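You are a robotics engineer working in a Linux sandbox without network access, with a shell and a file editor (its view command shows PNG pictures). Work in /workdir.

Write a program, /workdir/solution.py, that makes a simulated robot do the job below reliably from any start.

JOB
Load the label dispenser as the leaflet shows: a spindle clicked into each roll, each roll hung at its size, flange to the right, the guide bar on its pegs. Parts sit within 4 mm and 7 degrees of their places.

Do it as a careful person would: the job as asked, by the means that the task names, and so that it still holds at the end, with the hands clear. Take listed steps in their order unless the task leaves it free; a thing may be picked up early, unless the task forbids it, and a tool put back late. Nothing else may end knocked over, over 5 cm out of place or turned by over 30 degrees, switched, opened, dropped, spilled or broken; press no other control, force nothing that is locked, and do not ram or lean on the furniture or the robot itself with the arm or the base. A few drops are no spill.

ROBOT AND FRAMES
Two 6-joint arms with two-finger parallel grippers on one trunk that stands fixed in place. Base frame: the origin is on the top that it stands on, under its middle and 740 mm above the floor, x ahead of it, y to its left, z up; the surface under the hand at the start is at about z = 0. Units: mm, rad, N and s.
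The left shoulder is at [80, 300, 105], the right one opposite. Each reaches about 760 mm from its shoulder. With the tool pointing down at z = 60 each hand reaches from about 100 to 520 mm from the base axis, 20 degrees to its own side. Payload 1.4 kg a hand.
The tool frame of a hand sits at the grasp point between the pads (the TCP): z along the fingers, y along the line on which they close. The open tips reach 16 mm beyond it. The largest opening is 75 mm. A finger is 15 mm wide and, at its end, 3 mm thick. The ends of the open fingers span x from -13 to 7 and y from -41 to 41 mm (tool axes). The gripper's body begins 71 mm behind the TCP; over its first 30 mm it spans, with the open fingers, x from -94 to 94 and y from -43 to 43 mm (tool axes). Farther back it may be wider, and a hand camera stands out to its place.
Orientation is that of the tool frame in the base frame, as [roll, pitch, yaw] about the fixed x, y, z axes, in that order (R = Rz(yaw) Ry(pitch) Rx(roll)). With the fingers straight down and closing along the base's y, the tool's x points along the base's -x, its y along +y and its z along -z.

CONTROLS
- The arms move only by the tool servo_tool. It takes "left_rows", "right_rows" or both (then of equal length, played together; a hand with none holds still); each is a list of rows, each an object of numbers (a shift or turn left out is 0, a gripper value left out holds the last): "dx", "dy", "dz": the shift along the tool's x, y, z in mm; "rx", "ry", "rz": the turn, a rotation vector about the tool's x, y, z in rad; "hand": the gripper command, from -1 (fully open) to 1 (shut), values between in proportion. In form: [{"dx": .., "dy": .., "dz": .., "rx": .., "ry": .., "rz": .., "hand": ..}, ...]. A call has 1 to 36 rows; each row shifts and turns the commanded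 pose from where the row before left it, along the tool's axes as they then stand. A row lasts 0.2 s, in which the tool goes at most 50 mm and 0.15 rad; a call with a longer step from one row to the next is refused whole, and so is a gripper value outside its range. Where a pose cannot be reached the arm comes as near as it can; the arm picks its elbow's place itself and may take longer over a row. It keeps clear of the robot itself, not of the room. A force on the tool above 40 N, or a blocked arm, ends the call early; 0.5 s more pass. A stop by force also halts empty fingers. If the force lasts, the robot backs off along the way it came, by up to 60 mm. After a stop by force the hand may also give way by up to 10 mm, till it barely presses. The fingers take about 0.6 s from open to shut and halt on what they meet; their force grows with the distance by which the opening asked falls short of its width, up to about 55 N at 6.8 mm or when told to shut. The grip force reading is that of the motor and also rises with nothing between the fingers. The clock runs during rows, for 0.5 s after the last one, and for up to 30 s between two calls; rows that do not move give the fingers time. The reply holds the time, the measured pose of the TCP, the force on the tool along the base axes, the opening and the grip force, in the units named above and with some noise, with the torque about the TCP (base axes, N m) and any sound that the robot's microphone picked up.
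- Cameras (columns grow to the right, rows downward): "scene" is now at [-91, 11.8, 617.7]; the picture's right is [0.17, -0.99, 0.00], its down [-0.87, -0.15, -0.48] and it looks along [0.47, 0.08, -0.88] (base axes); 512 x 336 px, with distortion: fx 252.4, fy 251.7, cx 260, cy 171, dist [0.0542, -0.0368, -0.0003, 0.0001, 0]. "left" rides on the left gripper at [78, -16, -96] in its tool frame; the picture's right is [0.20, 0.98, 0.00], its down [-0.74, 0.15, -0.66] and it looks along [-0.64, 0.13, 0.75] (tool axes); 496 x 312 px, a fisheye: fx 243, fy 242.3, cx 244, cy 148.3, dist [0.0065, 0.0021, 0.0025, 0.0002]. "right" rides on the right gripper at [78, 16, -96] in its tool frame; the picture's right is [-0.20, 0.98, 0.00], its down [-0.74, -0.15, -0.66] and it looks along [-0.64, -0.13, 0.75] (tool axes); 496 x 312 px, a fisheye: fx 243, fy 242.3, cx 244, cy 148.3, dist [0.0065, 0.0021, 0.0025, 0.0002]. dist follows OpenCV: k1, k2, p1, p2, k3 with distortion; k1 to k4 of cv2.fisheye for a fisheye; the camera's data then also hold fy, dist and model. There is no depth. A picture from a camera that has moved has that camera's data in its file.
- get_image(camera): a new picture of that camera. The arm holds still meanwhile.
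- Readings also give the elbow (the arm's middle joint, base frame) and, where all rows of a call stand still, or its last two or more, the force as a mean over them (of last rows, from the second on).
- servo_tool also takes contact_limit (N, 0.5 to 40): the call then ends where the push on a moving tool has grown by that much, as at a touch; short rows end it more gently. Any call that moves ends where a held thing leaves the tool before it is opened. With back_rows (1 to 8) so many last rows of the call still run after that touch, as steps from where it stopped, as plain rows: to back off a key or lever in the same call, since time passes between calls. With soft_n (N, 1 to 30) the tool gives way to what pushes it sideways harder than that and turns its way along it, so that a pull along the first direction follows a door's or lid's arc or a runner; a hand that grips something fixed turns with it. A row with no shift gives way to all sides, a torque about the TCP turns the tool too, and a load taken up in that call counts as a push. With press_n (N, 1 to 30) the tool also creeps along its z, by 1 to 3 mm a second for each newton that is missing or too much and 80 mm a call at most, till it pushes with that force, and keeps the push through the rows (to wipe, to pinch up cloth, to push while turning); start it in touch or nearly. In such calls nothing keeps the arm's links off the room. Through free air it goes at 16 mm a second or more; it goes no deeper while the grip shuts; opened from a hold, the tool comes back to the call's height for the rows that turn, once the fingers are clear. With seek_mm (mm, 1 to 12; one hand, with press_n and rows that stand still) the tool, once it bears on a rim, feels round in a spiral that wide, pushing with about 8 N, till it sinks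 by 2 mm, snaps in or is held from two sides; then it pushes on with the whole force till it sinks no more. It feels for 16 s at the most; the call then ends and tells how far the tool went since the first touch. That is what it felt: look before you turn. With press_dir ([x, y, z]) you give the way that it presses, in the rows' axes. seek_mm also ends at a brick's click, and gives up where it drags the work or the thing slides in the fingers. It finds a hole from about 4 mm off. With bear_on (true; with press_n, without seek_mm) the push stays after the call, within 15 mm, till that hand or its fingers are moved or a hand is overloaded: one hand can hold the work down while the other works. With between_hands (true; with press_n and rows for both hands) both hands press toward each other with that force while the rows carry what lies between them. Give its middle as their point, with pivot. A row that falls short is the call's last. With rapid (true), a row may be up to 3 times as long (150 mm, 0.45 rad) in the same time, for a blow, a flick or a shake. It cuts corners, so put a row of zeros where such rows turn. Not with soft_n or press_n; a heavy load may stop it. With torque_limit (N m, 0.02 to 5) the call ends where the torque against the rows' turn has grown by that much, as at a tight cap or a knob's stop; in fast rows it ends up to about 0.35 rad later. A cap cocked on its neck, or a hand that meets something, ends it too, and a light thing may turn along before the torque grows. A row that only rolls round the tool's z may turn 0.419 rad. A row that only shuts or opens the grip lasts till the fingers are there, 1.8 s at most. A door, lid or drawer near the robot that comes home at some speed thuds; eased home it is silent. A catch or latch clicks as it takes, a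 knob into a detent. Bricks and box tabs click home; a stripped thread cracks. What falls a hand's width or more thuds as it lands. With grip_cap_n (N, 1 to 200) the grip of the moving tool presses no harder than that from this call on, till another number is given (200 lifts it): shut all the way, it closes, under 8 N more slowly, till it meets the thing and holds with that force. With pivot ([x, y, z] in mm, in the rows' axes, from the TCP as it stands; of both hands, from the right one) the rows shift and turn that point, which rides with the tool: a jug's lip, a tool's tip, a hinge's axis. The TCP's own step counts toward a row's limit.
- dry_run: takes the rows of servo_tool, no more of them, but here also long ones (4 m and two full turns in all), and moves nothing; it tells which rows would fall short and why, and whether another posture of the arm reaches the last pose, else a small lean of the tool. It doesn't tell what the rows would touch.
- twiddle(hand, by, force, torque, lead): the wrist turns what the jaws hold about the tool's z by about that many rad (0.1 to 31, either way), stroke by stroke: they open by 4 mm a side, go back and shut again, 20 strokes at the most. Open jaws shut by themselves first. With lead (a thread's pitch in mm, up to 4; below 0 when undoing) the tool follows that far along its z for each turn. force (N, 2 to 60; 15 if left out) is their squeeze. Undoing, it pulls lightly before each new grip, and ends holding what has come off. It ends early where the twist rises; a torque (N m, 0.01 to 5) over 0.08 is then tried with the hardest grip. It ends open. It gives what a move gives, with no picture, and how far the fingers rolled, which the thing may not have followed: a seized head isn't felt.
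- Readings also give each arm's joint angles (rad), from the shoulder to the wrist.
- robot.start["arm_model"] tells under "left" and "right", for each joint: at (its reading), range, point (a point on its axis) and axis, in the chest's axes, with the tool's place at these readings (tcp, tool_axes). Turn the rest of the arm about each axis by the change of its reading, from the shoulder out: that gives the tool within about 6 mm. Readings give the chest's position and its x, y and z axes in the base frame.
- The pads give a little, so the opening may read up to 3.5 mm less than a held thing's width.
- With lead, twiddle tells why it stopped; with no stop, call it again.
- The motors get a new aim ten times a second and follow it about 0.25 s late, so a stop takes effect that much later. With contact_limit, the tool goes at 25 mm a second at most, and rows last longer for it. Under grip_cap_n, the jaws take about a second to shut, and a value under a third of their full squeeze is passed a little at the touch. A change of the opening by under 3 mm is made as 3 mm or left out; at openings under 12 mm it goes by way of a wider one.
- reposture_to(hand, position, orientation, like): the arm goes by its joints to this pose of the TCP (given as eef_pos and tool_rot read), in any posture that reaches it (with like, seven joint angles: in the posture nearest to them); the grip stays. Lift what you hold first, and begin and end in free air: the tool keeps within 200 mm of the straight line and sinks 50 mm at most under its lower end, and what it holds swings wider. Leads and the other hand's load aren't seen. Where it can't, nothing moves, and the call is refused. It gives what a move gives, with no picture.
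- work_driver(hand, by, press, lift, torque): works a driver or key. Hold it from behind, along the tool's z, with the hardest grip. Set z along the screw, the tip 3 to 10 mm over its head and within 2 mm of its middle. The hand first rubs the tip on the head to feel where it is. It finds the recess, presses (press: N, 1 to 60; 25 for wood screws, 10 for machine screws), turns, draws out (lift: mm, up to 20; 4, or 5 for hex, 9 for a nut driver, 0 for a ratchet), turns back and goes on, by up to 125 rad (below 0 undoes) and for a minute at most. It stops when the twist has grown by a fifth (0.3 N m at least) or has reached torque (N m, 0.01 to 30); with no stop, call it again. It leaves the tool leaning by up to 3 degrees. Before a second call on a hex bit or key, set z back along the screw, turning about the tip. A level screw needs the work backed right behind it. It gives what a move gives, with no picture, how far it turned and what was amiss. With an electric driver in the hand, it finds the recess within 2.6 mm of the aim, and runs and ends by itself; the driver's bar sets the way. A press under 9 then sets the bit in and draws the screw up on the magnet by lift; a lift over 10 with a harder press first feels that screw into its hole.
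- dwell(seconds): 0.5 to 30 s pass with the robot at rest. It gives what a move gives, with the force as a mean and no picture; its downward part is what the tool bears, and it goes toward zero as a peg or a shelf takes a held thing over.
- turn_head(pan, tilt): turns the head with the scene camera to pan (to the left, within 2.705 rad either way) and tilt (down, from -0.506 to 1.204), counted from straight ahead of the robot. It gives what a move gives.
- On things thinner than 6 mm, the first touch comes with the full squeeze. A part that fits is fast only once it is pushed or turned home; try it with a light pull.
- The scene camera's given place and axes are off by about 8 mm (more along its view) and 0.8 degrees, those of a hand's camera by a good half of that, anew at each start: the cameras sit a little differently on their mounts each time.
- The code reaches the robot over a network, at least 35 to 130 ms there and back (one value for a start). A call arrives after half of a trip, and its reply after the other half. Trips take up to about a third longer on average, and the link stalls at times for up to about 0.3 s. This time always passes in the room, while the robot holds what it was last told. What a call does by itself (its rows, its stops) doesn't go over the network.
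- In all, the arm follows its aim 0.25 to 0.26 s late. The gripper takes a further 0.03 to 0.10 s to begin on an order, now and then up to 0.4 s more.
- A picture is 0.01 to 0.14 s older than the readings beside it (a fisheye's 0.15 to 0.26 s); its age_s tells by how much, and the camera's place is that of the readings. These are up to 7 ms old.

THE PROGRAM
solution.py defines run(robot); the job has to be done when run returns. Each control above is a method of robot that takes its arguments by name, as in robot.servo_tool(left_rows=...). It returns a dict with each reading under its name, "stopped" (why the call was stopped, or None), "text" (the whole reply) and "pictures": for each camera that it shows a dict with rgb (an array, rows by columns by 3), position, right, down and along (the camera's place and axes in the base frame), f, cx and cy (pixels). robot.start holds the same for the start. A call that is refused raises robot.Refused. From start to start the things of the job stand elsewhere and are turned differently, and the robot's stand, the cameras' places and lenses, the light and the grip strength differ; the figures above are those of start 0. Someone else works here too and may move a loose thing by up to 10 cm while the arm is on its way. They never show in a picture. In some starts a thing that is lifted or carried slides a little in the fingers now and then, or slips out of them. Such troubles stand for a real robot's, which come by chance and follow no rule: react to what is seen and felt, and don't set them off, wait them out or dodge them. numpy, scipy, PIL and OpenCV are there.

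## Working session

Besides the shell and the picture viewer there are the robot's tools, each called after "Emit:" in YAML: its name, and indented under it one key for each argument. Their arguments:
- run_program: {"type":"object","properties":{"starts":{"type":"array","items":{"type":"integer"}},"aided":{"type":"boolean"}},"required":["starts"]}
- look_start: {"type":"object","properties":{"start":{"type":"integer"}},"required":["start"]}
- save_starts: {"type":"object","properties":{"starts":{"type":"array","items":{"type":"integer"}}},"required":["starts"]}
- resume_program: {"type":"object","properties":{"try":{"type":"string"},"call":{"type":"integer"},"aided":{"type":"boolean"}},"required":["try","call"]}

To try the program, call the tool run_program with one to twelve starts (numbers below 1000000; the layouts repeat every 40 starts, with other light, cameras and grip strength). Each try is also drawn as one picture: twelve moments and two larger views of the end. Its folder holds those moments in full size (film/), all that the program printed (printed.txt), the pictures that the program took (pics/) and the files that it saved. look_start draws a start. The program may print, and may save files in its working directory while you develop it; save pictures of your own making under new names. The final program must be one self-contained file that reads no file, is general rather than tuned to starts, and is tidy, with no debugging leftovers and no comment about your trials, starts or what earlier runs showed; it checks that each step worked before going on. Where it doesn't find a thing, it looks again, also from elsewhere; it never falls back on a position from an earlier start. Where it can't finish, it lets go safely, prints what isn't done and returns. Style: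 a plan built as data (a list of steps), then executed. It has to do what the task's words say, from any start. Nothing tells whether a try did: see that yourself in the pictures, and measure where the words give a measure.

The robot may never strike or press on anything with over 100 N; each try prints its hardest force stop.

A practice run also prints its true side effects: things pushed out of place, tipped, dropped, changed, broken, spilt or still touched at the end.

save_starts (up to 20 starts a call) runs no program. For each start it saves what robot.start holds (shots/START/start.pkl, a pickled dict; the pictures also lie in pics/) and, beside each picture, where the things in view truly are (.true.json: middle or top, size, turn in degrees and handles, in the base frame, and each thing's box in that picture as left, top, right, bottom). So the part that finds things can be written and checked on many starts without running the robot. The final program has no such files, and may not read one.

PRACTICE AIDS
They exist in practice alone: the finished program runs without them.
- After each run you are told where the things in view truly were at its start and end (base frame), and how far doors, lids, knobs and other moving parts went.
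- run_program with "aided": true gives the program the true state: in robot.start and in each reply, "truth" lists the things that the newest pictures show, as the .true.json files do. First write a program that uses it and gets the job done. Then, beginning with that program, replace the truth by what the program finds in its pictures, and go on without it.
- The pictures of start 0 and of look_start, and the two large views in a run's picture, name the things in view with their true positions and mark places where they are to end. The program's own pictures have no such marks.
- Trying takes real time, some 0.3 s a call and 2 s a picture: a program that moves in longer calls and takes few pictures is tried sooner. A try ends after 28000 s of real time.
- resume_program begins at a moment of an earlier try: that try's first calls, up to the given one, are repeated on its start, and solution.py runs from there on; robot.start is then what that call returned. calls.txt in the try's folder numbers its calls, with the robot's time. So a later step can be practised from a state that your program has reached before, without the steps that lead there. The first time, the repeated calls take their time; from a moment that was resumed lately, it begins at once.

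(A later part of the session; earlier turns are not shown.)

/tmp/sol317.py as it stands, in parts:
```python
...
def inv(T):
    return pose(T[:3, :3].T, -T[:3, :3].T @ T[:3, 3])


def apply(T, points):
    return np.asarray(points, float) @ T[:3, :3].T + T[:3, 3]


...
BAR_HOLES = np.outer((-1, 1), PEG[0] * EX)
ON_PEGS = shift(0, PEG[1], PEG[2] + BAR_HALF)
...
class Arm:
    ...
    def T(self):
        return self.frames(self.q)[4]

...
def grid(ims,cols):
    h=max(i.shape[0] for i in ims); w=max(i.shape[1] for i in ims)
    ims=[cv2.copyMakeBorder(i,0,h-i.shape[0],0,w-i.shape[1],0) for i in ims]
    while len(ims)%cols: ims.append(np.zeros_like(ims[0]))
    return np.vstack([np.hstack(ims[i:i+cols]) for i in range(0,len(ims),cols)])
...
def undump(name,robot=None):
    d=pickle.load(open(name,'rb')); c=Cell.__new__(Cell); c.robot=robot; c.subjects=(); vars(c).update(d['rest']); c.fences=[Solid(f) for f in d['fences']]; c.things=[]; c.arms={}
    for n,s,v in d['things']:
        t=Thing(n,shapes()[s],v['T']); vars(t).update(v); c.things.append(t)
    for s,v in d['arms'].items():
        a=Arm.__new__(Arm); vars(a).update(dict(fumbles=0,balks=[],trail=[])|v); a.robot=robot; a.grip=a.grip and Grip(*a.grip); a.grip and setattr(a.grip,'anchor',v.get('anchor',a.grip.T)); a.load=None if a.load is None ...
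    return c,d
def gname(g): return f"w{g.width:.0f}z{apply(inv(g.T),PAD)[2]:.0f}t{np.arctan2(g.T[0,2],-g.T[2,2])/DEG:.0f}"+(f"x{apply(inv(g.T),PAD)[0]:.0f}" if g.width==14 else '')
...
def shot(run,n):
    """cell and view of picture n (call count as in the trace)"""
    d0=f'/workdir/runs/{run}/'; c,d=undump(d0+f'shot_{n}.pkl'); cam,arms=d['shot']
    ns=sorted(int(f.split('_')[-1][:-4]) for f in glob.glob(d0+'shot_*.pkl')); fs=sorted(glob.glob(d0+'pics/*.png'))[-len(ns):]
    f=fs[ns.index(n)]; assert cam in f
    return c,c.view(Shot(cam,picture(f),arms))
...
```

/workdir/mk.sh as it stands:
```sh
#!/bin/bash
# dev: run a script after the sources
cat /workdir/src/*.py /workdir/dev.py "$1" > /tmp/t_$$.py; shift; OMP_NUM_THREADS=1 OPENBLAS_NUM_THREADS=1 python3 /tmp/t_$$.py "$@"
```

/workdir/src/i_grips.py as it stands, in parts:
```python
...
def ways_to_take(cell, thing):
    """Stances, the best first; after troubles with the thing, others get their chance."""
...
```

```bash
cd /workdir; cat src/g_cell.py
```

```text
# ---------------------------------------------------------------- the work cell: what is where

TURNS = Rotation.random(6000, random_state=0).as_matrix()
SIGHTS = np.random.default_rng(0).uniform((-0.6, -0.5, 0.8), (0.6, -0.15, 1.2), (len(TURNS), 3))
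HEAD = (0.0, 1.05)
BASE_SHAPES = (DISPENSER, LOADING_BLOCK, SPINDLE_BLOCK)
INVENTORY = [("dispenser", DISPENSER), ("loading block", LOADING_BLOCK), ("spindle block", SPINDLE_BLOCK),
             ("guide bar", BAR), *((f"{colour} roll", shape) for colour, shape in ROLLS.items()),
             *[("spindle", SPINDLE), ("cone holder", CONE), ("cone dish", DISH)] * 3]
SEARCH_PLACES = [(x, s * y) for s in (1, -1)
                 for x, y in ((400, 100), (180, 100), (250, 300), (450, 330), (300, 500), (60, 480))]
CLUTTER = [box((190, 700), (-700, 700), (0, 55)), box((60, 190), (-190, 190), (0, 55))]    # whatever may lie about
Shot = namedtuple("Shot", "camera picture arms")


def poses_with(points, at):
    """Tool poses in all orientations, each of which brings its point of the tool's frame to a place."""
    poses = np.tile(np.eye(4), (len(TURNS), 1, 1))
    poses[:, :3, :3], poses[:, :3, 3] = TURNS, at - (TURNS @ points[..., None])[..., 0]
    return poses


def rests_at(cell, thing, T, across, along, degrees):
    """Whether the thing lies at T within so many mm across and along its z, and so many degrees."""
    if thing.T is None or cell.holder(thing):
        return False
    off = apply(inv(T), thing.T[:3, 3])
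    return norm(off[:2]) < across and abs(off[2]) < along and angle_between(thing.T[:3, 2], T[:3, 2]) < degrees * DEG


class Cell:
    """The two arms, the cameras and all that is known to stand around them."""

    def __init__(self, robot):
        self.robot = robot
        self.arms = {side: Arm(robot, side) for side in BASES}
        self.things, self.fences = [Thing(*entry) for entry in INVENTORY], []
        self.head_error, self.subjects = np.eye(4), ()       # subjects: the things being worked on
        self.calibrated = self.checked = False
        self.woods = {camera: wood_tones(picture) for camera, picture in robot.start["pictures"].items()}

    def __getitem__(self, name):
        return next(thing for thing in self.things if thing.name == name)

    def other(self, arm):
        return next(a for a in self.arms.values() if a is not arm)

    def holder(self, thing):
        return next((arm for arm in self.arms.values() if arm.load is thing), None)

    def lying(self, *but):
        """The things at rest whose place is known."""
        return [thing for thing in self.things if thing.T is not None and thing not in but and not self.holder(thing)]

    def solids(self, *but):
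        return [solid for thing in self.lying(*but) for solid in thing.solids()]

    def room(self, *but, extra=()):
        """All but these things. Where one of them is seen a little under the desk, the desk goes down with it."""
        level = min([0.0] + [apply(thing.T, thing.shape.corners)[:, 2].min() for thing in but if thing.T is not None])
        return Room([DESK.moved(shift(0, 0, max(level, -3))), POST, *STAND, *self.fences, *self.solids(*but), *extra])

    def go(self, arm, q, margin=15.0):
        """Takes the arm to a posture, round whatever is in the way."""
        other = self.other(arm)
        extra = other.solids() + solids_of([(limb, other.T @ at) for limb, at in other.burden()])
        room = self.room(extra=extra + CLUTTER)
        way = route(arm, q, room, margin) or route(arm, q, room, margin / 2)
        if not way:
            raise Trouble(f"the {arm.side} arm has no free way")
        arm.trail += [arm.q, *way[:-1]]
        arm.move(way)

    def park(self, arm):
        if np.abs(arm.q - HOME).max() > 0.1:
            self.go(arm, HOME)

    def rest(self):
        reply = self.robot.dwell(seconds=0.6)
        for arm in self.arms.values():
            arm.read(reply)

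    def snap(self, camera):
        self.rest()
        picture = self.robot.get_image(camera=camera)["pictures"][camera]
        self.woods[camera] = np.vstack([self.woods[camera], wood_tones(picture)])
        return Shot(camera, picture, {side: (arm.q, arm.width) for side, arm in self.arms.items()})

    def eye(self, shot):
        if shot.camera == "scene":
            return camera_pose(shot.picture) @ self.head_error
        arm = self.arms[shot.camera]
        return arm.frames(shot.arms[arm.side][0])[4] @ arm.mount

    def view(self, shot):
        """The picture, as far as the robot itself and the fences leave it free."""
        view = View(shot.picture, self.eye(shot), commonest(self.woods[shot.camera]))
        for side, arm in self.arms.items():
            solids = arm.solids(*shot.arms[side])
            view = view.behind(solids[-len(ARM):], 8).behind(solids[:-len(ARM)], 1 if side == shot.camera else 2)
        return view.behind(STAND, 4).behind(self.fences, 4)

    def look(self, camera):
        return self.view(self.snap(camera))

    def viewpoints(self, arm, target, distance):
        """Postures from which the hand's camera sees the target over the fingers, and how good each view is."""
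        rays = unit(SIGHTS * (1, 1, 0) + EZ) @ arm.mount[:3, :3].T
        postures = arm.solve(poses_with(arm.mount[:3, 3] + distance * SIGHTS[:, 2:] * rays, target))
        slopes = -(TURNS[:, 2] * rays).sum(1)
        good = (arm.leeway(postures) > 0.08) & (slopes > 0.55)
        return postures[good], (slopes - 0.3 * SIGHTS[:, 0] ** 2)[good]

    def peer(self, arm, target, distance, unlike=(), suits=None):
        """Brings the hand's camera over the target, away from the postures in unlike; tells whether it could."""
        self.park(self.other(arm))
        postures, slopes = self.viewpoints(arm, target, distance)
        cost = np.linalg.norm((postures - arm.q) * EFFORT, axis=1) - 6 * slopes
        for q in unlike:
            cost += 4 * (np.linalg.norm(postures - q, axis=1) < 0.9)
        other = self.other(arm).solids()
        room = self.room(extra=other + CLUTTER)
        for q in postures[np.argsort(cost)]:
            camera = arm.frames(q)[4] @ arm.mount
            eye = camera[:3, 3]
            if ((not suits or suits(camera)) and arm.clearance(q, room, OPEN, arm.burden(), 16, 15) > 15
                    and all(s.entry(eye, (target - eye)[None], 10)[0] > 1 for s in arm.solids(q)[-len(ARM):] + other)):
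                self.go(arm, q)
                return True
        return False

    def unhidden(self, view, *things):
        """The view of these things, as far as the others leave it free."""
        held = [(limb, arm.T @ at) for arm in self.arms.values() if arm.load not in things for limb, at in arm.burden()]
        return view.behind(self.solids(*things), -1).behind(solids_of(held), 2)

    def supports(self, *things):
        """What these things may rest on, and cannot lie in."""
        flat = KINDS[things[0].shape].allowed is FLAT
        return Room([POST, *STAND, *self.fences,
                     *self.solids(*things, *(t for t in self.things if flat and t.shape not in BASE_SHAPES))])

    def carries(self, base, T):
        """Whether what is at T stands over the base."""
        if base.shape not in BASE_SHAPES or base.T is None or T[2, 3] < 15:
            return False
        place, corners = apply(inv(base.T), T[:3, 3])[:2], base.shape.corners[:, :2]
        return ((corners.min(0) < place) & (place < corners.max(0))).all()

    def settle(self, thing, T):
        """Notes a new pose; what rests on the thing goes along."""
        T = aligned(thing.shape, T, thing.T)
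        for rider in [rider for rider in self.lying() if self.carries(thing, rider.T)]:
            rider.T, rider.near = T @ inv(thing.T) @ rider.T, rider.near and apart(T, thing.T) < 9
        level = KINDS[thing.shape].allowed is LOOSE and T[2, 2] > np.cos(5 * DEG)
        thing.T = frame(T[:3, 3], EZ, T[:3, 1]) if level else T

    def tally(self):
        """A spindle that stands in a roll counts as a part of it; each bare roll has one other spindle somewhere."""
        spindles = [thing for thing in self.things if thing.shape is SPINDLE]
        for roll, spindle in itertools.product(self.lying(), spindles):
            if roll.shape in ROLLS.values() and rests_at(self, spindle, roll.T @ shift(0, 0, SEATED), 7, 7, 15):
                roll.shape, spindle.T = TOPPED[roll.shape.colour], None
        wanted = sum(thing.shape in ROLLS.values() for thing in self.things)
        spindles.sort(key=lambda spindle: (not self.holder(spindle), spindle.T is None, not spindle.near))
        self.things = [thing for thing in self.things if thing not in spindles[wanted:]]
        self.things += [Thing("spindle", SPINDLE) for _ in range(wanted - len(spindles))]

    def is_other(self, thing, shape, T):
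        """Whether what shows at T is a piece of a fence, or is known as another thing."""
        return (any(fence.distance(T[None, :3, 3])[0] < 10 for fence in self.fences)
                or any(apart(other.T, T) < 20 and other.shape.colours & shape.colours for other in self.lying(thing)))

    def is_remote(self, T):
        """Whether T is hardly within reach, or close against a fence."""
        return (min(norm((T[:3, 3] - base)[:2]) for base in BASES.values()) > 490
                or any(fence.distance(T[None, :3, 3])[0] < 20 for fence in self.fences))

    def find(self, view, things):
        """Gives each thing the best sighting of its kind; where two claim one place, the surer gets it."""
        view, others, claims = self.unhidden(view, *things), self.supports(*things), []
        for shape in dict.fromkeys(shape for thing in things for shape in thing.guises()):
            kind, letdowns = KINDS[shape], [T for thing in things if shape in thing.guises() for T in thing.letdowns]
            sightings = [find_at(view, shape, place, 0.55 * kind.size, others)
                         for place in spots(view, kind.colour, kind.size, 20)]
            if shape in LOADED.values():
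                sightings += [pin_down(view, shape, T, kind.allowed, known=SEEN_BEFORE) for T in letdowns]
            for score, T, _ in sightings:
                if shape.colour == "white" and self.carries(self["dispenser"], T):      # whose walls look much alike
                    score -= 0.15 if shape in LOADED.values() else 0.4
                if score > kind.least:
                    on_edge = shape in ROLLS.values() and T[2, 2] < 0.74
                    doubts = sum(apart(T, old) < 50 for old in letdowns) + 2 * self.is_remote(T) + on_edge
                    claims.append((score + 0.15 * (shape in TOPPED.values()) - 0.1 * doubts, shape, T))
        found = []
        for _, shape, T in sorted(claims, key=lambda claim: -claim[0]):
            thing = next((thing for thing in things if thing not in found and shape in thing.guises()), None)
            if thing and all(apart(T, other.T) > 27 for other in found) and not self.is_other(thing, shape, T):
                thing.shape, thing.T = shape, T
                found.append(thing)

    def search(self, view, things):
        """Looks for these things all over the view, save against the robot and the fences, whose colours mislead."""
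        plain = copy.copy(view)
        plain.depth = view.depth * (view.depth > 5e3)
        flat = [[thing] for thing in things if thing.shape in (*BASE_SHAPES, BAR)]
        small = [thing for thing in things if [thing] not in flat]
        for thing in things:
            thing.T, thing.near, thing.sought = None, False, False
        for group in flat + [small] * bool(small) + [group for group in flat if small]:
            self.find(plain, group)
        for thing in small:
            if thing.T is not None:
                self.sight(view, thing)
        self.tally()

    def sight(self, view, thing, least=0.0):
        """Measures a resting thing near its known place; tells whether it was made out there."""
        shape, kind, start = thing.shape, KINDS[thing.shape], thing.T
        view, known = self.unhidden(view, thing), SEEN_BEFORE * (thing.near and kind.allowed is LOOSE)
        if kind.allowed is FLAT:
            start = resting(shape, start[:, 3], frame(start[:3, 3], EZ, start[:3, 1])[:3, :3])
        starts = [start, match(view, shape, start, 14)[2]]
        starts += [pose(None, 5 * heading(a)) @ start for a in around(4) if kind.allowed is FLAT and thing.near]
        best = max((pin_down(view, shape, T, kind.allowed, known=known) for T in starts), key=lambda s: s.score)
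        if best.score < 0.5 or not thing.near or shape is BAR:
            rival = find_at(view, shape, start[:3, 3], 90 if shape is BAR else 30, self.supports(thing))
            best = rival if rival.score > best.score + (0.04 if shape is BAR else 0.15) * thing.near else best
        best = steadied(view, shape, best, known)
        if thing.near and kind.allowed is not FLAT:
            kept = max((pin_down(view, shape, T, spread(2, 30 / shape.radius), known=known)
                        for T in (start, match(view, shape, start, 14, False)[2])), key=lambda s: s.score)
            best = kept if kept.score > best.score - 0.06 else best
        seen = best.score > max(kind.least, least) and not self.is_other(thing, shape, best.T)
        if seen:
            self.settle(thing, best.T)
            thing.near = apart(view.T, best.T) < 330 and best.score > kind.least + 0.1 * (not thing.near)
        trace(*[] if 'cone' in thing.name else ["  sight"], thing.name, best.score, best.T[:3, 3], round(angle_between(best.T[:3, 2], EZ) / DEG), lambda: err(thing, best.T))
        return seen

    def shown(self, view, thing):
        """Which part of the thing the view would show."""
        points = apply(thing.T, thing.shape.outline(apply(inv(thing.T), view.T[:3, 3]))[:, :3])
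        return self.unhidden(view, thing).shows(points).mean()

    def hides(self, view, thing):
        """Whether the view shows too little of a small thing to tell anything."""
        return thing.shape not in BASE_SHAPES and self.shown(view, thing) < 0.25

    def vanished(self, view, thing):
        """Whether the view shows the thing's place without it."""
        return self.shown(view, thing) > 0.5 and match(self.unhidden(view, thing), thing.shape, thing.T, 9)[1] < 0.15

    def watch(self, arm, target):
        """Looks with the hand's camera: measures what the hand holds, the target, and what lies around it."""
        view = self.look(arm.side)
        if arm.load:
            self.measure(view, arm)
        for thing in self.lying():
            if thing is target:
                if not (arm.load and self.hides(view, thing)) and not self.sight(view, thing):
                    raise thing.lost("is not where it was")
            elif apart(thing.T, target.T) < (220 if thing.shape in BASE_SHAPES else 130):
                if self.vanished(view, thing) or (not thing.near and self.shown(view, thing) > 0.6):
                    self.sight(view, thing, 0.5)
                elif self.carries(thing, target.T) and self.shown(view, thing) > (0.25 if target.shape is BAR else 0.4):
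                    self.sight(view, thing, 0.6)
        return view

    def measure(self, view, holder):
        """How the held thing sits between the holder's fingers; it may have slid, or swung about their pads."""
        shape, anchor = holder.load.shape, holder.grip.anchor
        view, pad, start = self.unhidden(view, holder.load), holder.T @ shift(*PAD), holder.T @ anchor
        slide, swing = (2, 2) if shape is BAR else (4, 8)       # little of the bar is in view

        def fitted(T, degrees):
            return pin_down(view, shape, T, spread((slide, 1.5, slide), (1, degrees, 1), pad, T[:3, 3]), False, HELD)

        swung = sorted((match(view, shape, pad @ turn(a * DEG * EY) @ inv(pad) @ start, 10, False)
                        for a in range(-96, 97, 12)), key=lambda guess: -guess[0])
        best = max((fitted(T, swing) for T in (start, match(view, shape, start, 8, False)[2])), key=lambda s: s.score)
        for rival in (fitted(T, 8) for _, _, T in swung[:4] if best.score < 0.75):
            best = rival if rival.score > best.score + 0.08 else best
        T = inv(holder.T) @ aligned(shape, best.T, start)
        trace("  in hand", best.score, gap(T, anchor) * [1, 1, 1, 57, 57, 57], lambda: err(holder.load, best.T))
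        if best.score < 0.48:
            raise Trouble(f"the {holder.load.name} is not made out in the {holder.side} hand")
        if shape is BAR and differs(T, anchor, np.inf, 6):      # to be laid down and taken anew
            holder.fumbles += 2
        holder.grip = Grip(T, holder.grip.width)
        holder.grip.anchor = frame(T[:3, 3] * (1, 0, 1), T[:3, 2] * (1, 0, 1)) if differs(T, anchor, 6, 5) else anchor

    def clings(self, arm, thing, left_at):
        """Whether the thing has come along with one of the opened fingers, from where it was left."""
        view, shape = self.unhidden(self.look(arm.side), thing), thing.shape
        guesses = [left_at] + [arm.T @ shift(0, aside) @ arm.grip.T for aside in (-4, 4)]
        guesses = [match(view, shape, T, 3, False)[2] for T in guesses]
        stays, *comes = (pin_down(view, shape, T, spread(2, 2), False, SEEN_BEFORE).score for T in guesses)
        trace("  clings?", stays, max(comes))
        return max(comes) > max(stays + 0.15, 0.6)

    def follow(self, view, base):
        """Notes it if the base has been pushed aside with what rests on it; if it is not near by, searches for it."""
        old, near, riders = base.T, base.near, [rider for rider in self.lying() if self.carries(base, rider.T)]
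        cargo = [solid.moved(inv(old)) for rider in riders for solid in rider.solids()]
        whole = Shape(base.shape.solids + cargo, [base.shape.edges], base.shape.marks)
        free = self.unhidden(view, base, *riders)
        guesses = sorted((match(free, whole, old @ turn(a * DEG * EZ), 125) for a in range(-30, 31, 6)),
                         key=lambda guess: -guess[0])
        starts = [old] + [match(free, whole, T, 4)[2] for _, _, T in guesses[:4]]
        best = max((pin_down(free, whole, T, FLAT) for T in starts), key=lambda s: s.score * min(s.seen, 0.6))
        new = best.T if best.score > 0.42 else None
        trace("  follow", base.name, best.score, gap(best.T, old)[[0, 1, 5]] * [1, 1, 57])
        if not riders and (new is None or base.sought):
            self.search(view, [base])
            new, base.T, base.near = base.T, old, near
        if new is not None and differs(aligned(base.shape, new, old), old, 9, 4):
            self.settle(base, new)
            base.near = False

    def survey(self):
        """Checks all resting things from the head, and searches for those that are gone."""
        for arm in self.arms.values():
            self.park(arm)
        view = self.look("scene")
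        for base in self.lying():
            if base.shape in BASE_SHAPES:
                self.follow(view, base)
        gone = [thing for thing in self.things if not self.holder(thing) and (
            thing.T is None or not (thing.shape in BASE_SHAPES or self.still_there(view, thing)))]
        if any(len(thing.guises()) > 1 for thing in gone):
            gone += [thing for thing in self.lying(*gone) if thing.shape is SPINDLE and not thing.near]
        self.search(view, gone)

    def still_there(self, view, thing):
        old, near = thing.T, thing.near
        if thing.sought or self.carries(self["dispenser"], old):
            return not thing.sought
        if self.shown(view, thing) < 0.5:
            return near or not thing.failures
        seen = self.sight(view, thing)
        if seen and near and apart(old, thing.T) < 9:
            thing.T, thing.near = old, True
        return seen

    def hunt(self, thing):
        """Looks for the thing from the head, then with the hands all over the desk."""
        self.survey()
        for x, y in SEARCH_PLACES:
            arm = self.arms["left" if y > 0 else "right"]
            with suppress(Trouble):
                if thing.T is None and self.peer(arm, np.array([x, y, 0]), 330):
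                    self.search(self.look(arm.side), [thing])
        if thing.T is None:
            raise Trouble(f"the {thing.name} is not to be found")

    def inspect(self, thing, riders=(), spot=(0, 0, 0), suits=None):
        """Has the nearer hand, or after troubles also the other, look at a spot of the thing and at its riders."""
        free, target = [arm for arm in self.arms.values() if not arm.load], apply(thing.T, spot)
        arms = sorted(free or self.arms.values(), key=lambda arm: norm(target - BASES[arm.side]),
                      reverse=thing.failures % 3 == 2)
        distance = 260 if thing.shape in (*BASE_SHAPES, BAR) else 200
        arm = next((arm for arm in arms if self.peer(arm, target, distance, thing.viewed[-2:], suits)), None)
        if not arm:
            raise thing.lost("seems to lie where no camera gets near")
        thing.viewed.append(arm.q)
        view = self.watch(arm, thing)
        for rider in riders:
            rider.near = rider.T is not None and self.sight(view, rider)
        return view

    def confirm(self, *things):
        """Takes a close look at the first of these things that needs one; tells whether there was such a one."""
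        for thing in things:
            if not thing.near and not self.holder(thing):
                if thing.T is None:
                    self.hunt(thing)
                self.inspect(thing)
                return True
        return False
```

```bash
cd /workdir; cat src/c_things.py src/i_grips.py
```

```text
# ---------------------------------------------------------------- the things of the job

SIZES = {"white": "M", "black": "L", "blue": "XL"}
ROLL_RADIUS, ROLL_HALF, BAR_HALF, PLATE = 28.0, 10.0, 6.0, 10.5
SEATED = 2.0            # how far a clicked spindle's middle lies from its roll's, toward the flange
SLOT_PITCH, SLOT_HEIGHT, PEG = 72.0, 51.5, np.array([108.0, -40.0, 14.6])
HOLE_PITCH, BLOCK_HEIGHT = 80.0, 18.0
BAR_END, PEG_TOP = 118.0, 33.0
BAR_HOLES = np.outer((-1, 1), PEG[0] * EX)
ON_PEGS = shift(0, PEG[1], PEG[2] + BAR_HALF)


def spindle_solids(z=0.0):
    """Upper stub, flange, lower stub, barrel and the barrel's chamfer."""
    return [Drum(r0, z0 + z, r1, z1 + z, "orange") for r0, z0, r1, z1 in (
        (5.8, 11, 5.8, 25.5), (20, 8.2, 20, 11), (5.8, -25.5, 5.8, -10), (11.8, -7.6, 11.8, 8.2), (9, -10, 11.8, -7.6))]


def roll_shape(colour, spindle=()):
    rings = [circle(0, 0, z, r) for z in (-ROLL_HALF, ROLL_HALF) for r in (14, 12)]
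    core = Drum(14, -ROLL_HALF - 0.1, 14, ROLL_HALF + 0.1, "card")
    return Shape([Drum(ROLL_RADIUS, -ROLL_HALF, ROLL_RADIUS, ROLL_HALF, colour), *spindle[:3]], rings, [core])


def block_shape(half, hole):
    xs, ys, places = (-115, 115), (-half, half), (-HOLE_PITCH, 0, HOLE_PITCH)
    return Shape([box(xs, ys, (0, BLOCK_HEIGHT), "pine")],
                 [rectangle(xs, ys, z, 6) for z in (0, BLOCK_HEIGHT)]
                 + [circle(x, 0, BLOCK_HEIGHT, hole) for x in places],
                 [Drum(hole, 1, hole, BLOCK_HEIGHT + 0.1, "hole", x) for x in places])


def bar_shape():
    xs, ys, zs = (-BAR_END, BAR_END), (-7, 7), (-BAR_HALF, BAR_HALF)
    return Shape([box(xs, ys, zs, "red")],
                 [rectangle(xs, ys, z) for z in zs] + [circle(x, 0, z, 3.2) for x in (-PEG[0], PEG[0]) for z in zs]
                 + [line((x, y, zs[0]), (x, y, zs[1])) for x in xs for y in ys], girth=(BAR_END, 7, 7))


def dispenser_shape():
    """Origin under the middle slot; x runs from M to XL, y from the labels to the back."""
    plate, label = ((-125, 125), (-70, 45)), (-70, -50.6)
    half = [(28, PLATE), (16, 63), (9.2, 63), (6.4, 57.5), (6.4, 45.6)]       # of a wall: from its foot into its notch
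    profile = half + [(-y, z) for y, z in half[::-1]]
    solids, marks = [box(*plate, (0, PLATE), "grey")], []
    edges = [rectangle(*plate, z, 6) for z in (0, PLATE)]
    for slot, colour in zip((-SLOT_PITCH, 0, SLOT_PITCH), SIZES):
        edges.append(rectangle((slot - 20, slot + 20), label, PLATE))
        marks.append(box((slot - 20, slot + 20), label, (1, PLATE + 0.1), colour))
        for side in (-1, 1):
            xs = slot + side * 13.5, slot + side * 18.5
            edges += [chain([(x, y, z) for y, z in profile], 4) for x in xs]
            edges += [line((xs[0], y, z), (xs[1], y, z), 5) for y, z in profile[1:-1]]
            solids += [Solid([(x, s * y, z) for x in xs for y, z in half + [(6.4, PLATE)]], "grey") for s in (-1, 1)]
            solids.append(box(xs, (-8, 8), (PLATE, half[-1][1]), "grey"))
    for x in (-PEG[0], PEG[0]):
        solids += [Drum(7.5, PLATE, 7.5, PEG[2], "grey", x, PEG[1]), Drum(2.8, PEG[2], 2.8, PEG_TOP, "grey", x, PEG[1])]
    return Shape(solids, edges, marks)


SPINDLE = Shape(spindle_solids())
ROLLS = {colour: roll_shape(colour) for colour in SIZES}
TOPPED = {colour: roll_shape(colour, spindle_solids(SEATED + 1)) for colour in SIZES}      # the spindle stands loose
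LOADED = {colour: roll_shape(colour, spindle_solids(SEATED)) for colour in SIZES}
LOADING_BLOCK, SPINDLE_BLOCK = block_shape(33, 10), block_shape(22, 7)
BAR, DISPENSER = bar_shape(), dispenser_shape()
CONE, DISH = Shape([Drum(17.5, -21, 14, 21, "white")]), Shape([Drum(29, -5.5, 29, 5.5, "grey")])


class Thing:
    """T is its pose, None while that is unknown; near tells whether a hand's camera has confirmed it."""

    def __init__(self, name, shape, T=None):
        self.name, self.shape, self.T, self.near, self.sought = name, shape, T, False, False
        self.failures, self.viewed = 0, []      # troubles with it; postures from which it was inspected
        self.letdowns = []                      # poses at which it was taken to be, but was not found

    def solids(self):
        return [solid.moved(self.T) for solid in self.shape.solids]

    def guises(self):
        """The shapes in which it may turn up: a spindle that has not clicked may drop into a roll, or out of it."""
        pair = ROLLS.get(self.shape.colour), TOPPED.get(self.shape.colour)
        return pair if self.shape in pair else (self.shape,)

    def lost(self, how):
        self.letdowns.append(self.T)
        self.near, self.sought = False, not self.near
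        return Trouble(f"the {self.name} {how}")


def aligned(shape, T, like):
    """Of the poses in which the shape looks as at T, the one nearest to like."""
    if shape in (BAR, LOADING_BLOCK, SPINDLE_BLOCK):
        return T if T[:3, 0] @ like[:3, 0] > 0 else T @ turn(np.pi * EZ)
    flipped = shape in ROLLS.values() and T[:3, 2] @ like[:3, 2] < -0.2
    return frame(T[:3, 3], -T[:3, 2] if flipped else T[:3, 2], like[:3, 1]) if shape.drums == shape.solids else T


def differs(A, B, mm, degrees):
    return apart(A, B) > mm or norm(turn_of(inv(A) @ B)) > degrees * DEG


# ---------------------------------------------------------------- ways to hold things and to pass them on

BACK, LIFT = 60.0, 60.0         # from how far a hand closes in; how far it lifts what it takes
PAD, DEEP_PAD = (-0.5, 0, 9), (-3, 0, 2)
SPINS = np.array([turn(a * EZ) for a in around(24)])


def round_grips(shape, holds):
    """Grips from all sides. A hold: the places along the axis, of which the first that leaves the hand off the rest of
    the thing is taken, the width there, the point on the pads, and a cost."""
    room, grips = Room(shape.solids), []
    for (places, width, pad, cost), tilt in itertools.product(holds, range(-180, 180, 15)):
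        end_on = shape is SPINDLE and 10 < tilt % 180 < 65      # the hand's camera looks along the axis
        for z in places:
            T = shift(*pad) @ turn((180 - tilt) * DEG * EY) @ shift(0, 0, -z)
            if room.clearance(hand_limbs("left", inv(T), width + 5), 2, 1.4) > 1.4:
                grips.append(Grip(T, width, cost + 0.15 * (tilt % 90 > 0) + 0.15 * (tilt % 30 > 0) + 1.8 * end_on))
                break
    return grips


@lru_cache(maxsize=None)
def grips_of(shape):
    rim = [((0,), 56, DEEP_PAD, 0), ((0,), 56, PAD, 0.3), ((3,), 56, PAD, 0.7)]
    upper, lower = np.arange(19.8, 23.5, 0.8), -np.arange(17.5, 21, 0.8)
    if shape is BAR:        # best at a hole, where the fingers pass the hanging rolls
        holds = [(108, tilt, 0.35) for tilt in (22, 30, 40)] + [(-107, tilt, 0) for tilt in (8, 0, -10, -20, -30)]
        holds += itertools.product(range(-102, 103, 34), range(-45, 46, 15), [1.5])
        return [Grip(shift(1, 0, 16) @ turn((180 + tilt) * DEG * EY) @ shift(x, 0, 4.2 - 6 * abs(np.sin(tilt * DEG))),
                     14, cost + abs(tilt) / 300) for x, tilt, cost in holds]
    if shape is SPINDLE:
        return round_grips(shape, [(upper, 11.6, PAD, 0), (lower, 11.6, PAD, 0.2), ((-1, -2, -3, -4), 22.6, PAD, 0),
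                                   ((9.8,), 40, PAD, 1)])
    if shape in TOPPED.values():        # to press on the spindle
        return [grip for grip in round_grips(shape, [(upper + SEATED + 1, 11.6, PAD, 0)]) if grip.T[2, 2] < -0.96]
    if shape in ROLLS.values():
        return round_grips(shape, rim + [((6,), 56, PAD, 1.3), ((-3,), 56, PAD, 0.7)])
    return round_grips(shape, rim + [(upper + SEATED, 11.6, PAD, 0), (lower - SEATED, 11.6, PAD, 0.2)])


def spins_of(shape, step=1):
    return SPINS[::12 if shape is BAR else step]


Stance = namedtuple("Stance", "cost arm grip T")


def stance(arm, shape, T, grip, opening, room, slack=0.0):
    """The best tool pose for taking up, or letting go of, a thing at T with this grip; None if there is none.

    A grip yet to be taken needs some room to spare, as it never turns out quite as planned."""
    least_leeway, least_free = (-0.005, 0.0) if grip is arm.grip else (0.02, 1.2)
    poses = T @ spins_of(shape) @ inv(grip.T)
    paths = [poses @ shift(0, 0, -back) for back in (0, 25, BACK)] + [shift(0, 0, up) @ poses for up in (25, LIFT)]
    postures = arm.solve(np.array(paths))
    leeways = arm.leeway(postures).min(0)
    costs = grip.cost + 3 * (1 + poses[:, 2, 2]) + 4 * poses[:, 2, 1] ** 2 + 0.04 / np.maximum(leeways, 0.018)
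    for balk in arm.balks:
        distances = np.linalg.norm((poses - balk)[:, :3] / (0.3, 0.3, 0.3, 20), axis=(1, 2))
        leeways[distances < 0.8] = -1
        costs += 2 * np.exp(-distances ** 2 / 2)
    best = None
    for k in sorted(np.flatnonzero(leeways > least_leeway), key=lambda k: costs[k]):
        if best and costs[k] + 0.5 > best.cost:
            break
        free = 8.0
        for step, width in enumerate([opening] * 3 + [grip.width] * 3):
            if free > least_free:
                free = arm.clearance(postures[step % 5, k], room, width, (), free, least_free, slack)
        if free > least_free:
            shyness = 0.4 * (18 - arm.crowding(arm.frames(postures[0, k]), opening, (), 18, -99))
            best = best_of([best, Stance(costs[k] + 4 / max(free, 1.1) + shyness, arm, grip, poses[k])])
    return best


def best_of(stances):
    return min(filter(None, stances), key=lambda s: s.cost, default=None)


def is_raised(bar):
    return bar.T[2, 3] > BAR_HALF + 7


def ways_to_take(cell, thing):
    """Stances, the best first; after troubles with the thing, others get their chance."""
    room, chance = cell.room(thing), np.random.default_rng(thing.failures)
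    takes = filter(None, (stance(arm, thing.shape, thing.T, grip, grip.opening, room, 11)
                          for grip in grips_of(thing.shape) for arm in cell.arms.values() if not arm.load))
    takes = [take._replace(cost=take.cost + chance.uniform(0, thing.failures / 2)) for take in takes]
    if thing.shape is BAR and is_raised(thing):
        holes, seats = apply(thing.T, BAR_HOLES), apply(cell["dispenser"].T @ ON_PEGS, BAR_HOLES)
        gaps = np.linalg.norm(holes[:, None] - seats, axis=2).min(1)
        if gaps.min() < 6:      # a hole that is on a peg jams unless the bar is lifted right there
            takes = [take for take in takes if norm(take.T[:3, 3] - holes[gaps.argmin()]) < 25]
        else:                   # it may slope either way, so only its middle's height is sure
            takes = [take._replace(cost=take.cost + apart(take.T, thing.T) / 20) for take in takes]
    return sorted(takes, key=lambda take: take.cost)


@lru_cache(maxsize=None)
def handshakes(side, shape, held, taken):
    """Poses of the taker's tool in the giver's frame in which the two hands stay apart, each with its gap."""
    if shape is not BAR and (held.T[2, :3] @ taken.T[2, :3] > 0.9 or abs(held.T[2, 2] + taken.T[2, 2]) > 1.75):
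        return []
    taker = next(s for s in BASES if s != side)
    giver = Room(solids_of(hand_limbs(side, np.eye(4), held.width) + hand_limbs(side, np.eye(4), held.release)[-6:]))
    found = []
    for between in held.T @ spins_of(shape, 2) @ inv(taken.T):
        free = 12.0 if between[2, 2] < 0.35 or shape is BAR else 0
        for T, width in ((between, taken.width), (between, taken.opening), (between @ shift(0, 0, -30), taken.opening),
                         (shift(0, 0, 20) @ between, taken.width), (shift(0, 0, 45) @ between, taken.width)):
            if free > 3:
                free = giver.clearance(hand_limbs(taker, T, width), free, 3)
        if free > 3:
            found.append((free, between))
    return found


MEETING_PLACES = np.array([(300, 0, 170), (250, 0, 230), (350, 0, 200), (300, 70, 190), (300, -70, 190)])
PASS_COST, CRAMPED = 3.0, 8.0       # rather than take a thing in a cramped way, a hand lays it down elsewhere first
Meeting = namedtuple("Meeting", "cost giver posture taken between")


class Planner:
    """Finds the fewest passes from hand to hand after which a thing can be put where it is to go."""

    def __init__(self, cell, thing, goal):
        self.cell, self.thing, self.goal, self.room = cell, thing, goal, cell.room(thing)
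        self.wide = cell.room(thing, extra=CLUTTER)
        for name in ("ending", "onward", "offers", "meeting"):
            setattr(self, name, lru_cache(maxsize=None)(getattr(self, name)))

    def ending(self, arm, grip):
        """How this grip puts the thing down."""
        shape, poses = self.thing.shape, [self.goal.pose()]
        if shape in ROLLS.values():         # a bare roll has no upper side
            poses.append(poses[0] @ turn(np.pi * EX))
        return best_of(stance(arm, shape, T, grip, grip.release, self.room) for T in poses)

    def offers(self, arm, grip):
        """Tool poses and postures in which the arm can hold the thing out."""
        poses = np.vstack([poses_with(grip.T[:3, 3], place) for place in MEETING_PLACES])
        poses = poses[arm.leeway(arm.solve(poses)) > 0.12]
        poses = poses[arm.leeway(arm.solve(poses @ shift(0, 0, -BACK))) > 0.05]
        return poses, arm.solve(poses)

    def meeting(self, giver, held, taken):
        taker, options = self.cell.other(giver), []
        for free, between in handshakes(giver.side, self.thing.shape, held, taken):
            poses, postures = self.offers(giver, held)
            ends, starts = taker.solve(poses @ between), taker.solve(poses @ between @ shift(0, 0, -BACK))
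            leeways = np.minimum(np.minimum(taker.leeway(ends), taker.leeway(starts) + 0.05), giver.leeway(postures))
            effort = sum(np.linalg.norm(way * EFFORT, axis=1) for way in (postures - giver.q, ends - HOME))
            costs = PASS_COST / 2 + taken.cost + 8 / free + 0.1 / np.maximum(leeways, 0.1) + 0.2 * effort
            options += [(costs[k], postures[k], ends[k], starts[k], between) for k in np.flatnonzero(leeways > 0.1)]
        for cost, posture, end, start, between in sorted(options, key=lambda option: option[0])[:25]:
            solids, eye = giver.solids(posture, held.width), (taker.frames(start)[4] @ taker.mount)[:3, 3]
            middle = (giver.frames(posture)[4] @ held.T)[:3, 3]
            if (giver.clearance(posture, self.wide, held.release, (), 16, 15) > 15
                    and all(taker.clearance(q, self.wide, taken.opening, (), 16, 15) > 15 for q in (end, start))
                    and taker.clearance(end, Room(solids[-len(ARM):]), taken.opening, (), 11, 10) > 10
                    and all(s.entry(eye, (middle - eye)[None])[0] > 0.93 for s in solids)):
                return Meeting(cost, giver, posture, taken, between)

    def onward(self, arm, grip, passes):
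        """The cost of getting the thing down from this grip with so many passes, and the first step; or None."""
        if not passes:
            return self.ending(arm, grip) and (self.ending(arm, grip).cost, self.ending(arm, grip))
        takers = [(self.onward(self.cell.other(arm), g, passes - 1), g) for g in grips_of(self.thing.shape)
                  if g.cost < 0.5 and handshakes(arm.side, self.thing.shape, grip, g)]
        best = None
        for rest, taken in sorted((t for t in takers if t[0]), key=lambda t: t[0][0]):
            meeting = not (best and rest[0] + 1 > best[0]) and self.meeting(arm, grip, taken)
            if meeting and (not best or rest[0] + meeting.cost < best[0]):
                best = rest[0] + meeting.cost, meeting
        return best

    def next_step(self):
        """A stance in which to take the thing up or put it down, a meeting in which to pass it on, or None."""
        thing, holder, ways = self.thing, self.cell.holder(self.thing), []
        takes = [] if holder else ways_to_take(self.cell, thing)
        takes = [take for take in takes if take.cost < max(CRAMPED + thing.failures / 2, takes[0].cost + 2)]
        for passes in range(4):
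            if holder:
                ways += filter(None, [self.onward(holder, holder.grip, passes)])
            rests = ((take, self.onward(take.arm, take.grip, passes)) for take in takes)
            ways += itertools.islice(((take.cost + rest[0], take) for take, rest in rests if rest), 4)
            if ways and (passes or min(cost for cost, _ in ways) < 3 + PASS_COST):
                return min(ways, key=lambda way: way[0])[1]
```

View /workdir/runs/062_start317/film.png

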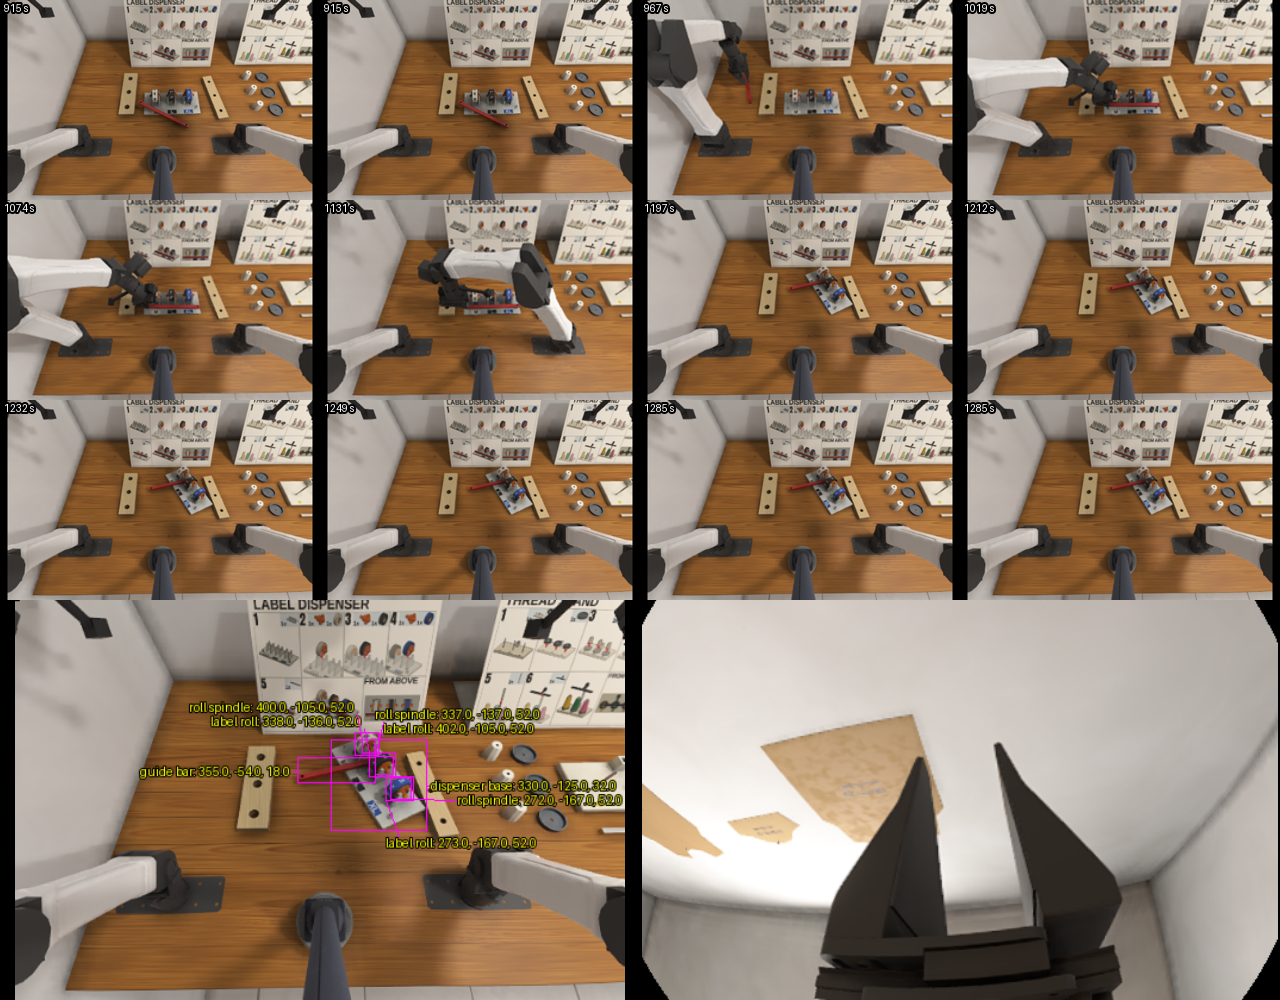

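```bash
cd /workdir; cat dev.py | head -120; ls runs/062_start317/pics | head -80; sed -n '1105,1152p' runs/062_start317/calls.txt | cut -c1-200
```

```text
import pickle,json,os,sys,glob,time
np.set_printoptions(precision=2, suppress=True, linewidth=170)
def start(i): return pickle.load(open(f'/workdir/shots/{i}/start.pkl','rb'))
def truth(i,cam='scene'): return json.load(open(f'/workdir/shots/{i}/pics/000_{cam}.true.json'))['things']
def picture(f):
    f=f[:-4] if f.endswith('.png') else f
    p=json.load(open(f+'.json')); p['rgb']=cv2.imread(f+'.png')[...,::-1].copy(); return p
def draw(view,shape,T,s=3,im=None,col=(0,255,0),raw=None):
    if im is None: im=cv2.resize(np.clip(view.rgb,0,255).astype(np.uint8)[...,::-1],None,fx=s,fy=s,interpolation=cv2.INTER_CUBIC)
    P=apply(T,shape.outline(apply(inv(T),view.T[:3,3]))[:,:3]); P=P[view.shows(P)]
    for u in view.pixels(P): cv2.circle(im,tuple(((u+.5)*s-.5).round().astype(int).tolist()),1 if s>2 else 0,col,-1)
    return im
def crop(view,shape,T,s=6,w=50,h=42,both=True):
    u=view.pixels(T[:3,3]).round().astype(int); u=np.clip(u,[w,h],view.size-[w,h])
    a=cv2.resize(np.clip(view.rgb,0,255).astype(np.uint8)[...,::-1],None,fx=s,fy=s,interpolation=cv2.INTER_CUBIC); b=draw(view,shape,T,s,a.copy())
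    return np.vstack([i[(u[1]-h)*s:(u[1]+h)*s,(u[0]-w)*s:(u[0]+w)*s] for i in ((a,b) if both else (b,))])
def grid(ims,cols):
    h=max(i.shape[0] for i in ims); w=max(i.shape[1] for i in ims)
    ims=[cv2.copyMakeBorder(i,0,h-i.shape[0],0,w-i.shape[1],0) for i in ims]
    while len(ims)%cols: ims.append(np.zeros_like(ims[0]))
    return np.vstack([np.hstack(ims[i:i+cols]) for i in range(0,len(ims),cols)])
sys.path.insert(0,'/workdir')
CLOCK=dict(t=0,n=0,pic=0); LOG=None
def trace(*a):
    a=[x() if callable(x) else x for x in a]
    if 'cone' in str(a[0]): return
    print(f"[{CLOCK['t']:.0f}s c{CLOCK['n']} p{CLOCK['pic']}]",*[round(x,2) if isinstance(x,float) else x for x in a],file=LOG,flush=True)
def mark(cell,step):
    dump(cell,f"cell_{CLOCK['n']}.pkl"); return '== '+step.text
TRUTH=[]
def true(name,near=None):
    L=[t for t in TRUTH if name in t['name']]
    return min(L,key=lambda t:0 if near is None else norm(np.array(t['centre'])-near)) if L else None
def err(thing,T):
    t=true(thing.name.split()[-1] if 'block' not in thing.name else thing.name,T[:3,3]) if thing.name!='spindle' else true('roll spindle',T[:3,3])
    if thing.name.endswith('roll'): t=true('label roll',T[:3,3])
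    if thing.name=='dispenser': t=true('dispenser base'); T=T@shift(0,-12.5,32)
    if 'block' in thing.name: T=T@shift(0,0,9)
    return f"err {(T[:3,3]-t['centre']).round(1)} t{t['tilt']}" if t else ''
class Counted:
    def __init__(s,r): s.r=r; s.start=r.start; s.Refused=r.Refused
    def __getattr__(s,k):
        def f(**a):
            x=getattr(s.r,k)(**a); CLOCK['n']+=1; CLOCK['t']=x.get('time_s',CLOCK['t'])
            if k=='get_image': CLOCK['pic']=CLOCK['n']
            if 'truth' in x: TRUTH[:]=x['truth'] if isinstance(x['truth'],list) else x['truth']['things']
            if 'heard' in x['text'] or 'sound' in x['text'] or x['stopped']: trace('    TEXT',x['stopped'],[l for l in x['text'].split('\n') if 'sound' in l or 'heard' in l])
            odd=[l for l in x['text'].split('\n') if 'short' in l]
            if odd: trace('    ODD',odd)
            return x
        return f
_snap=Cell.snap
def _snap2(s,camera):
    x=_snap(s,camera)
    if LOG: dump(s,f"shot_{CLOCK['n']}.pkl",shot=(x.camera,x.arms))
    return x
Cell.snap=_snap2
def dump(cell,name,**more):
    d=dict(arms={s:{k:v for k,v in vars(a).items() if k not in('robot','load','grip')}|{'grip':a.grip and (a.grip.T,a.grip.width),'anchor':a.grip and a.grip.anchor}|{'load':cell.things.index(a.load) if a.load else None} for s,a in cell.arms.items()},
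      things=[(t.name,shape_name(t.shape),{k:v for k,v in vars(t).items() if k not in('name','shape')}) for t in cell.things],fences=[f.corners for f in cell.fences],
      rest={k:v for k,v in vars(cell).items() if k not in('robot','arms','things','fences','subjects')},**more)
    pickle.dump(d,open(name,'wb'))
def shapes():
    return dict(SPINDLE=SPINDLE,LB=LOADING_BLOCK,SB=SPINDLE_BLOCK,BAR=BAR,D=DISPENSER,CONE=CONE,DISH=DISH,**ROLLS,**{'L'+k:v for k,v in LOADED.items()},**{'T'+k:v for k,v in TOPPED.items()})
def shape_name(s): return [k for k,v in shapes().items() if v is s][0]
def undump(name,robot=None):
    d=pickle.load(open(name,'rb')); c=Cell.__new__(Cell); c.robot=robot; c.subjects=(); vars(c).update(d['rest']); c.fences=[Solid(f) for f in d['fences']]; c.things=[]; c.arms={}
    for n,s,v in d['things']:
        t=Thing(n,shapes()[s],v['T']); vars(t).update(v); c.things.append(t)
    for s,v in d['arms'].items():
        a=Arm.__new__(Arm); vars(a).update(dict(fumbles=0,balks=[],trail=[])|v); a.robot=robot; a.grip=a.grip and Grip(*a.grip); a.grip and setattr(a.grip,'anchor',v.get('anchor',a.grip.T)); a.load=None if a.load is None else c.things[a.load]; c.arms[s]=a
    return c,d
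def gname(g): return f"w{g.width:.0f}z{apply(inv(g.T),PAD)[2]:.0f}t{np.arctan2(g.T[0,2],-g.T[2,2])/DEG:.0f}"+(f"x{apply(inv(g.T),PAD)[0]:.0f}" if g.width==14 else '')
def say(cell,thing,step):
    if step is None: return 'NOWAY'
    if isinstance(step,Meeting): return f"pass>{cell.other(step.giver).side[0].upper()} {gname(step.taken)} c{step.cost:.1f}"
    return f"{'put' if cell.holder(thing) else 'take'} {step.arm.side[0].upper()} {gname(step.grip)} tilt{angle_between(step.T[:3,2],-EZ)/DEG:.0f} c{step.cost:.1f}"
def shot(run,n):
    """cell and view of picture n (call count as in the trace)"""
    d0=f'/workdir/runs/{run}/'; c,d=undump(d0+f'shot_{n}.pkl'); cam,arms=d['shot']
    ns=sorted(int(f.split('_')[-1][:-4]) for f in glob.glob(d0+'shot_*.pkl')); fs=sorted(glob.glob(d0+'pics/*.png'))[-len(ns):]
    f=fs[ns.index(n)]; assert cam in f
    return c,c.view(Shot(cam,picture(f),arms))
def plot(ys,lim,w=260,h=170):
    im=np.full((h,w,3),255,np.uint8)
    for g in (-.5,0,.5): y=int(h/2-g*h/2); cv2.line(im,(0,y),(w,y),(200,200,200),1)
    for y,col in zip(ys,((200,0,0),(0,0,0),(0,0,220))):
        P=np.c_[np.linspace(4,w-4,len(y)),h/2-np.clip(np.array(y)/lim,-1,1)*h/2].astype(np.int32); cv2.polylines(im,[P],False,col,1,cv2.LINE_AA)
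        if col[0]:
            for p in P: cv2.circle(im,tuple(p.tolist()),2,col,-1)
    cv2.rectangle(im,(0,0),(w-1,h-1),(0,0,0)); return im
def show(run,n,names,s=2,box=None):
    c,v=shot(run,n); im=None
    for name,col in zip(names,((0,255,0),(0,0,255),(255,0,255))):
        t=c[name] if name!='s' else min((t for t in c.things if t.shape is SPINDLE and t.T is not None),key=lambda t:(not c.holder(t),apart(t.T,c['white roll'].T))); a=c.holder(t)
        if a: c.measure(v,a); T=a.T@a.grip.T
        else: c.sight(v,t); T=t.T
        im=draw(c.unhidden(v,t),t.shape,T,s,im,col)
    u=v.pixels(T[:3,3]).astype(int); u=np.clip(u,(100,80),v.size-(100,80))
    return im[(u[1]-80)*s:(u[1]+80)*s,(u[0]-100)*s:(u[0]+100)*s]
598_scene.json
598_scene.png
602_scene.json
602_scene.png
605_right.json
605_right.png
610_left.json
610_left.png
619_left.json
619_left.png
630_left.json
630_left.png
634_left.json
634_left.png
638_left.json
638_left.png
647_left.json
647_left.png
650_left.json
650_left.png
656_left.json
656_left.png
710_left.json
710_left.png
713_left.json
713_left.png
717_left.json
717_left.png
726_right.json
726_right.png
730_right.json
730_right.png
741_right.json
741_right.png
750_right.json
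750_right.png
754_right.json
754_right.png
758_right.json
758_right.png
760_right.json
760_right.png
775_scene.json
775_scene.png
778_right.json
778_right.png
784_scene.json
784_scene.png
787_left.json
787_left.png
793_scene.json
793_scene.png
796_right.json
796_right.png
802_scene.json
802_scene.png
805_right.json
805_right.png
811_scene.json
811_scene.png
814_left.json
814_left.png
820_scene.json
820_scene.png
```

```bash
cd /workdir; cat > /tmp/a.py <<'E'
R='062_start317'
for n in (1112,1125,1149):
    c,_=undump(f'runs/{R}/cell_{n}.pkl')
    bar=c['guide bar']; D=c['dispenser']
    print(n,'ends',apply(inv(D.T@ON_PEGS)@bar.T,BAR_HOLES), bar.near, 'takes',[(t.arm.side,gname(t.grip),round(t.cost,1)) for t in ways_to_take(c,bar)][:5])
ims=[]
for n in (1109,1112,1116,1125,1129,1139,1148,1152):
    c,v=shot(R,n)
    ims.append(np.clip(v.rgb,0,255).astype(np.uint8)[...,::-1].copy()); cv2.putText(ims[-1],str(n),(5,20),0,0.7,(0,255,0),2)
cv2.imwrite('v/a.png',grid(ims,3))
E
./mk.sh /tmp/a.py
```

```text
1112 ends [[-108.86   -1.01   -0.96]
 [ 107.     -8.99   -0.49]] True takes []
1125 ends [[-106.93   -1.33   -0.32]
 [ 109.02   -5.86   -1.71]] True takes [('right', 'w14z3t0x108', np.float64(3.1)), ('left', 'w14z6t-30x-110', np.float64(3.5)), ('left', 'w14z6t-40x-111', np.float64(3.9))]
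1149 ends [[-97.36 142.26  55.87]
 [118.5  141.    48.26]] False takes [('right', 'w14z5t-15x-0', np.float64(3.1)), ('left', 'w14z6t-30x-2', np.float64(3.4)), ('right', 'w14z6t-30x-2', np.float64(3.4)), ('left', 'w14z6t-45x-4', np.float64(3.8)), ('right', 'w14z4t30x5', np.float64(3.9))]
```

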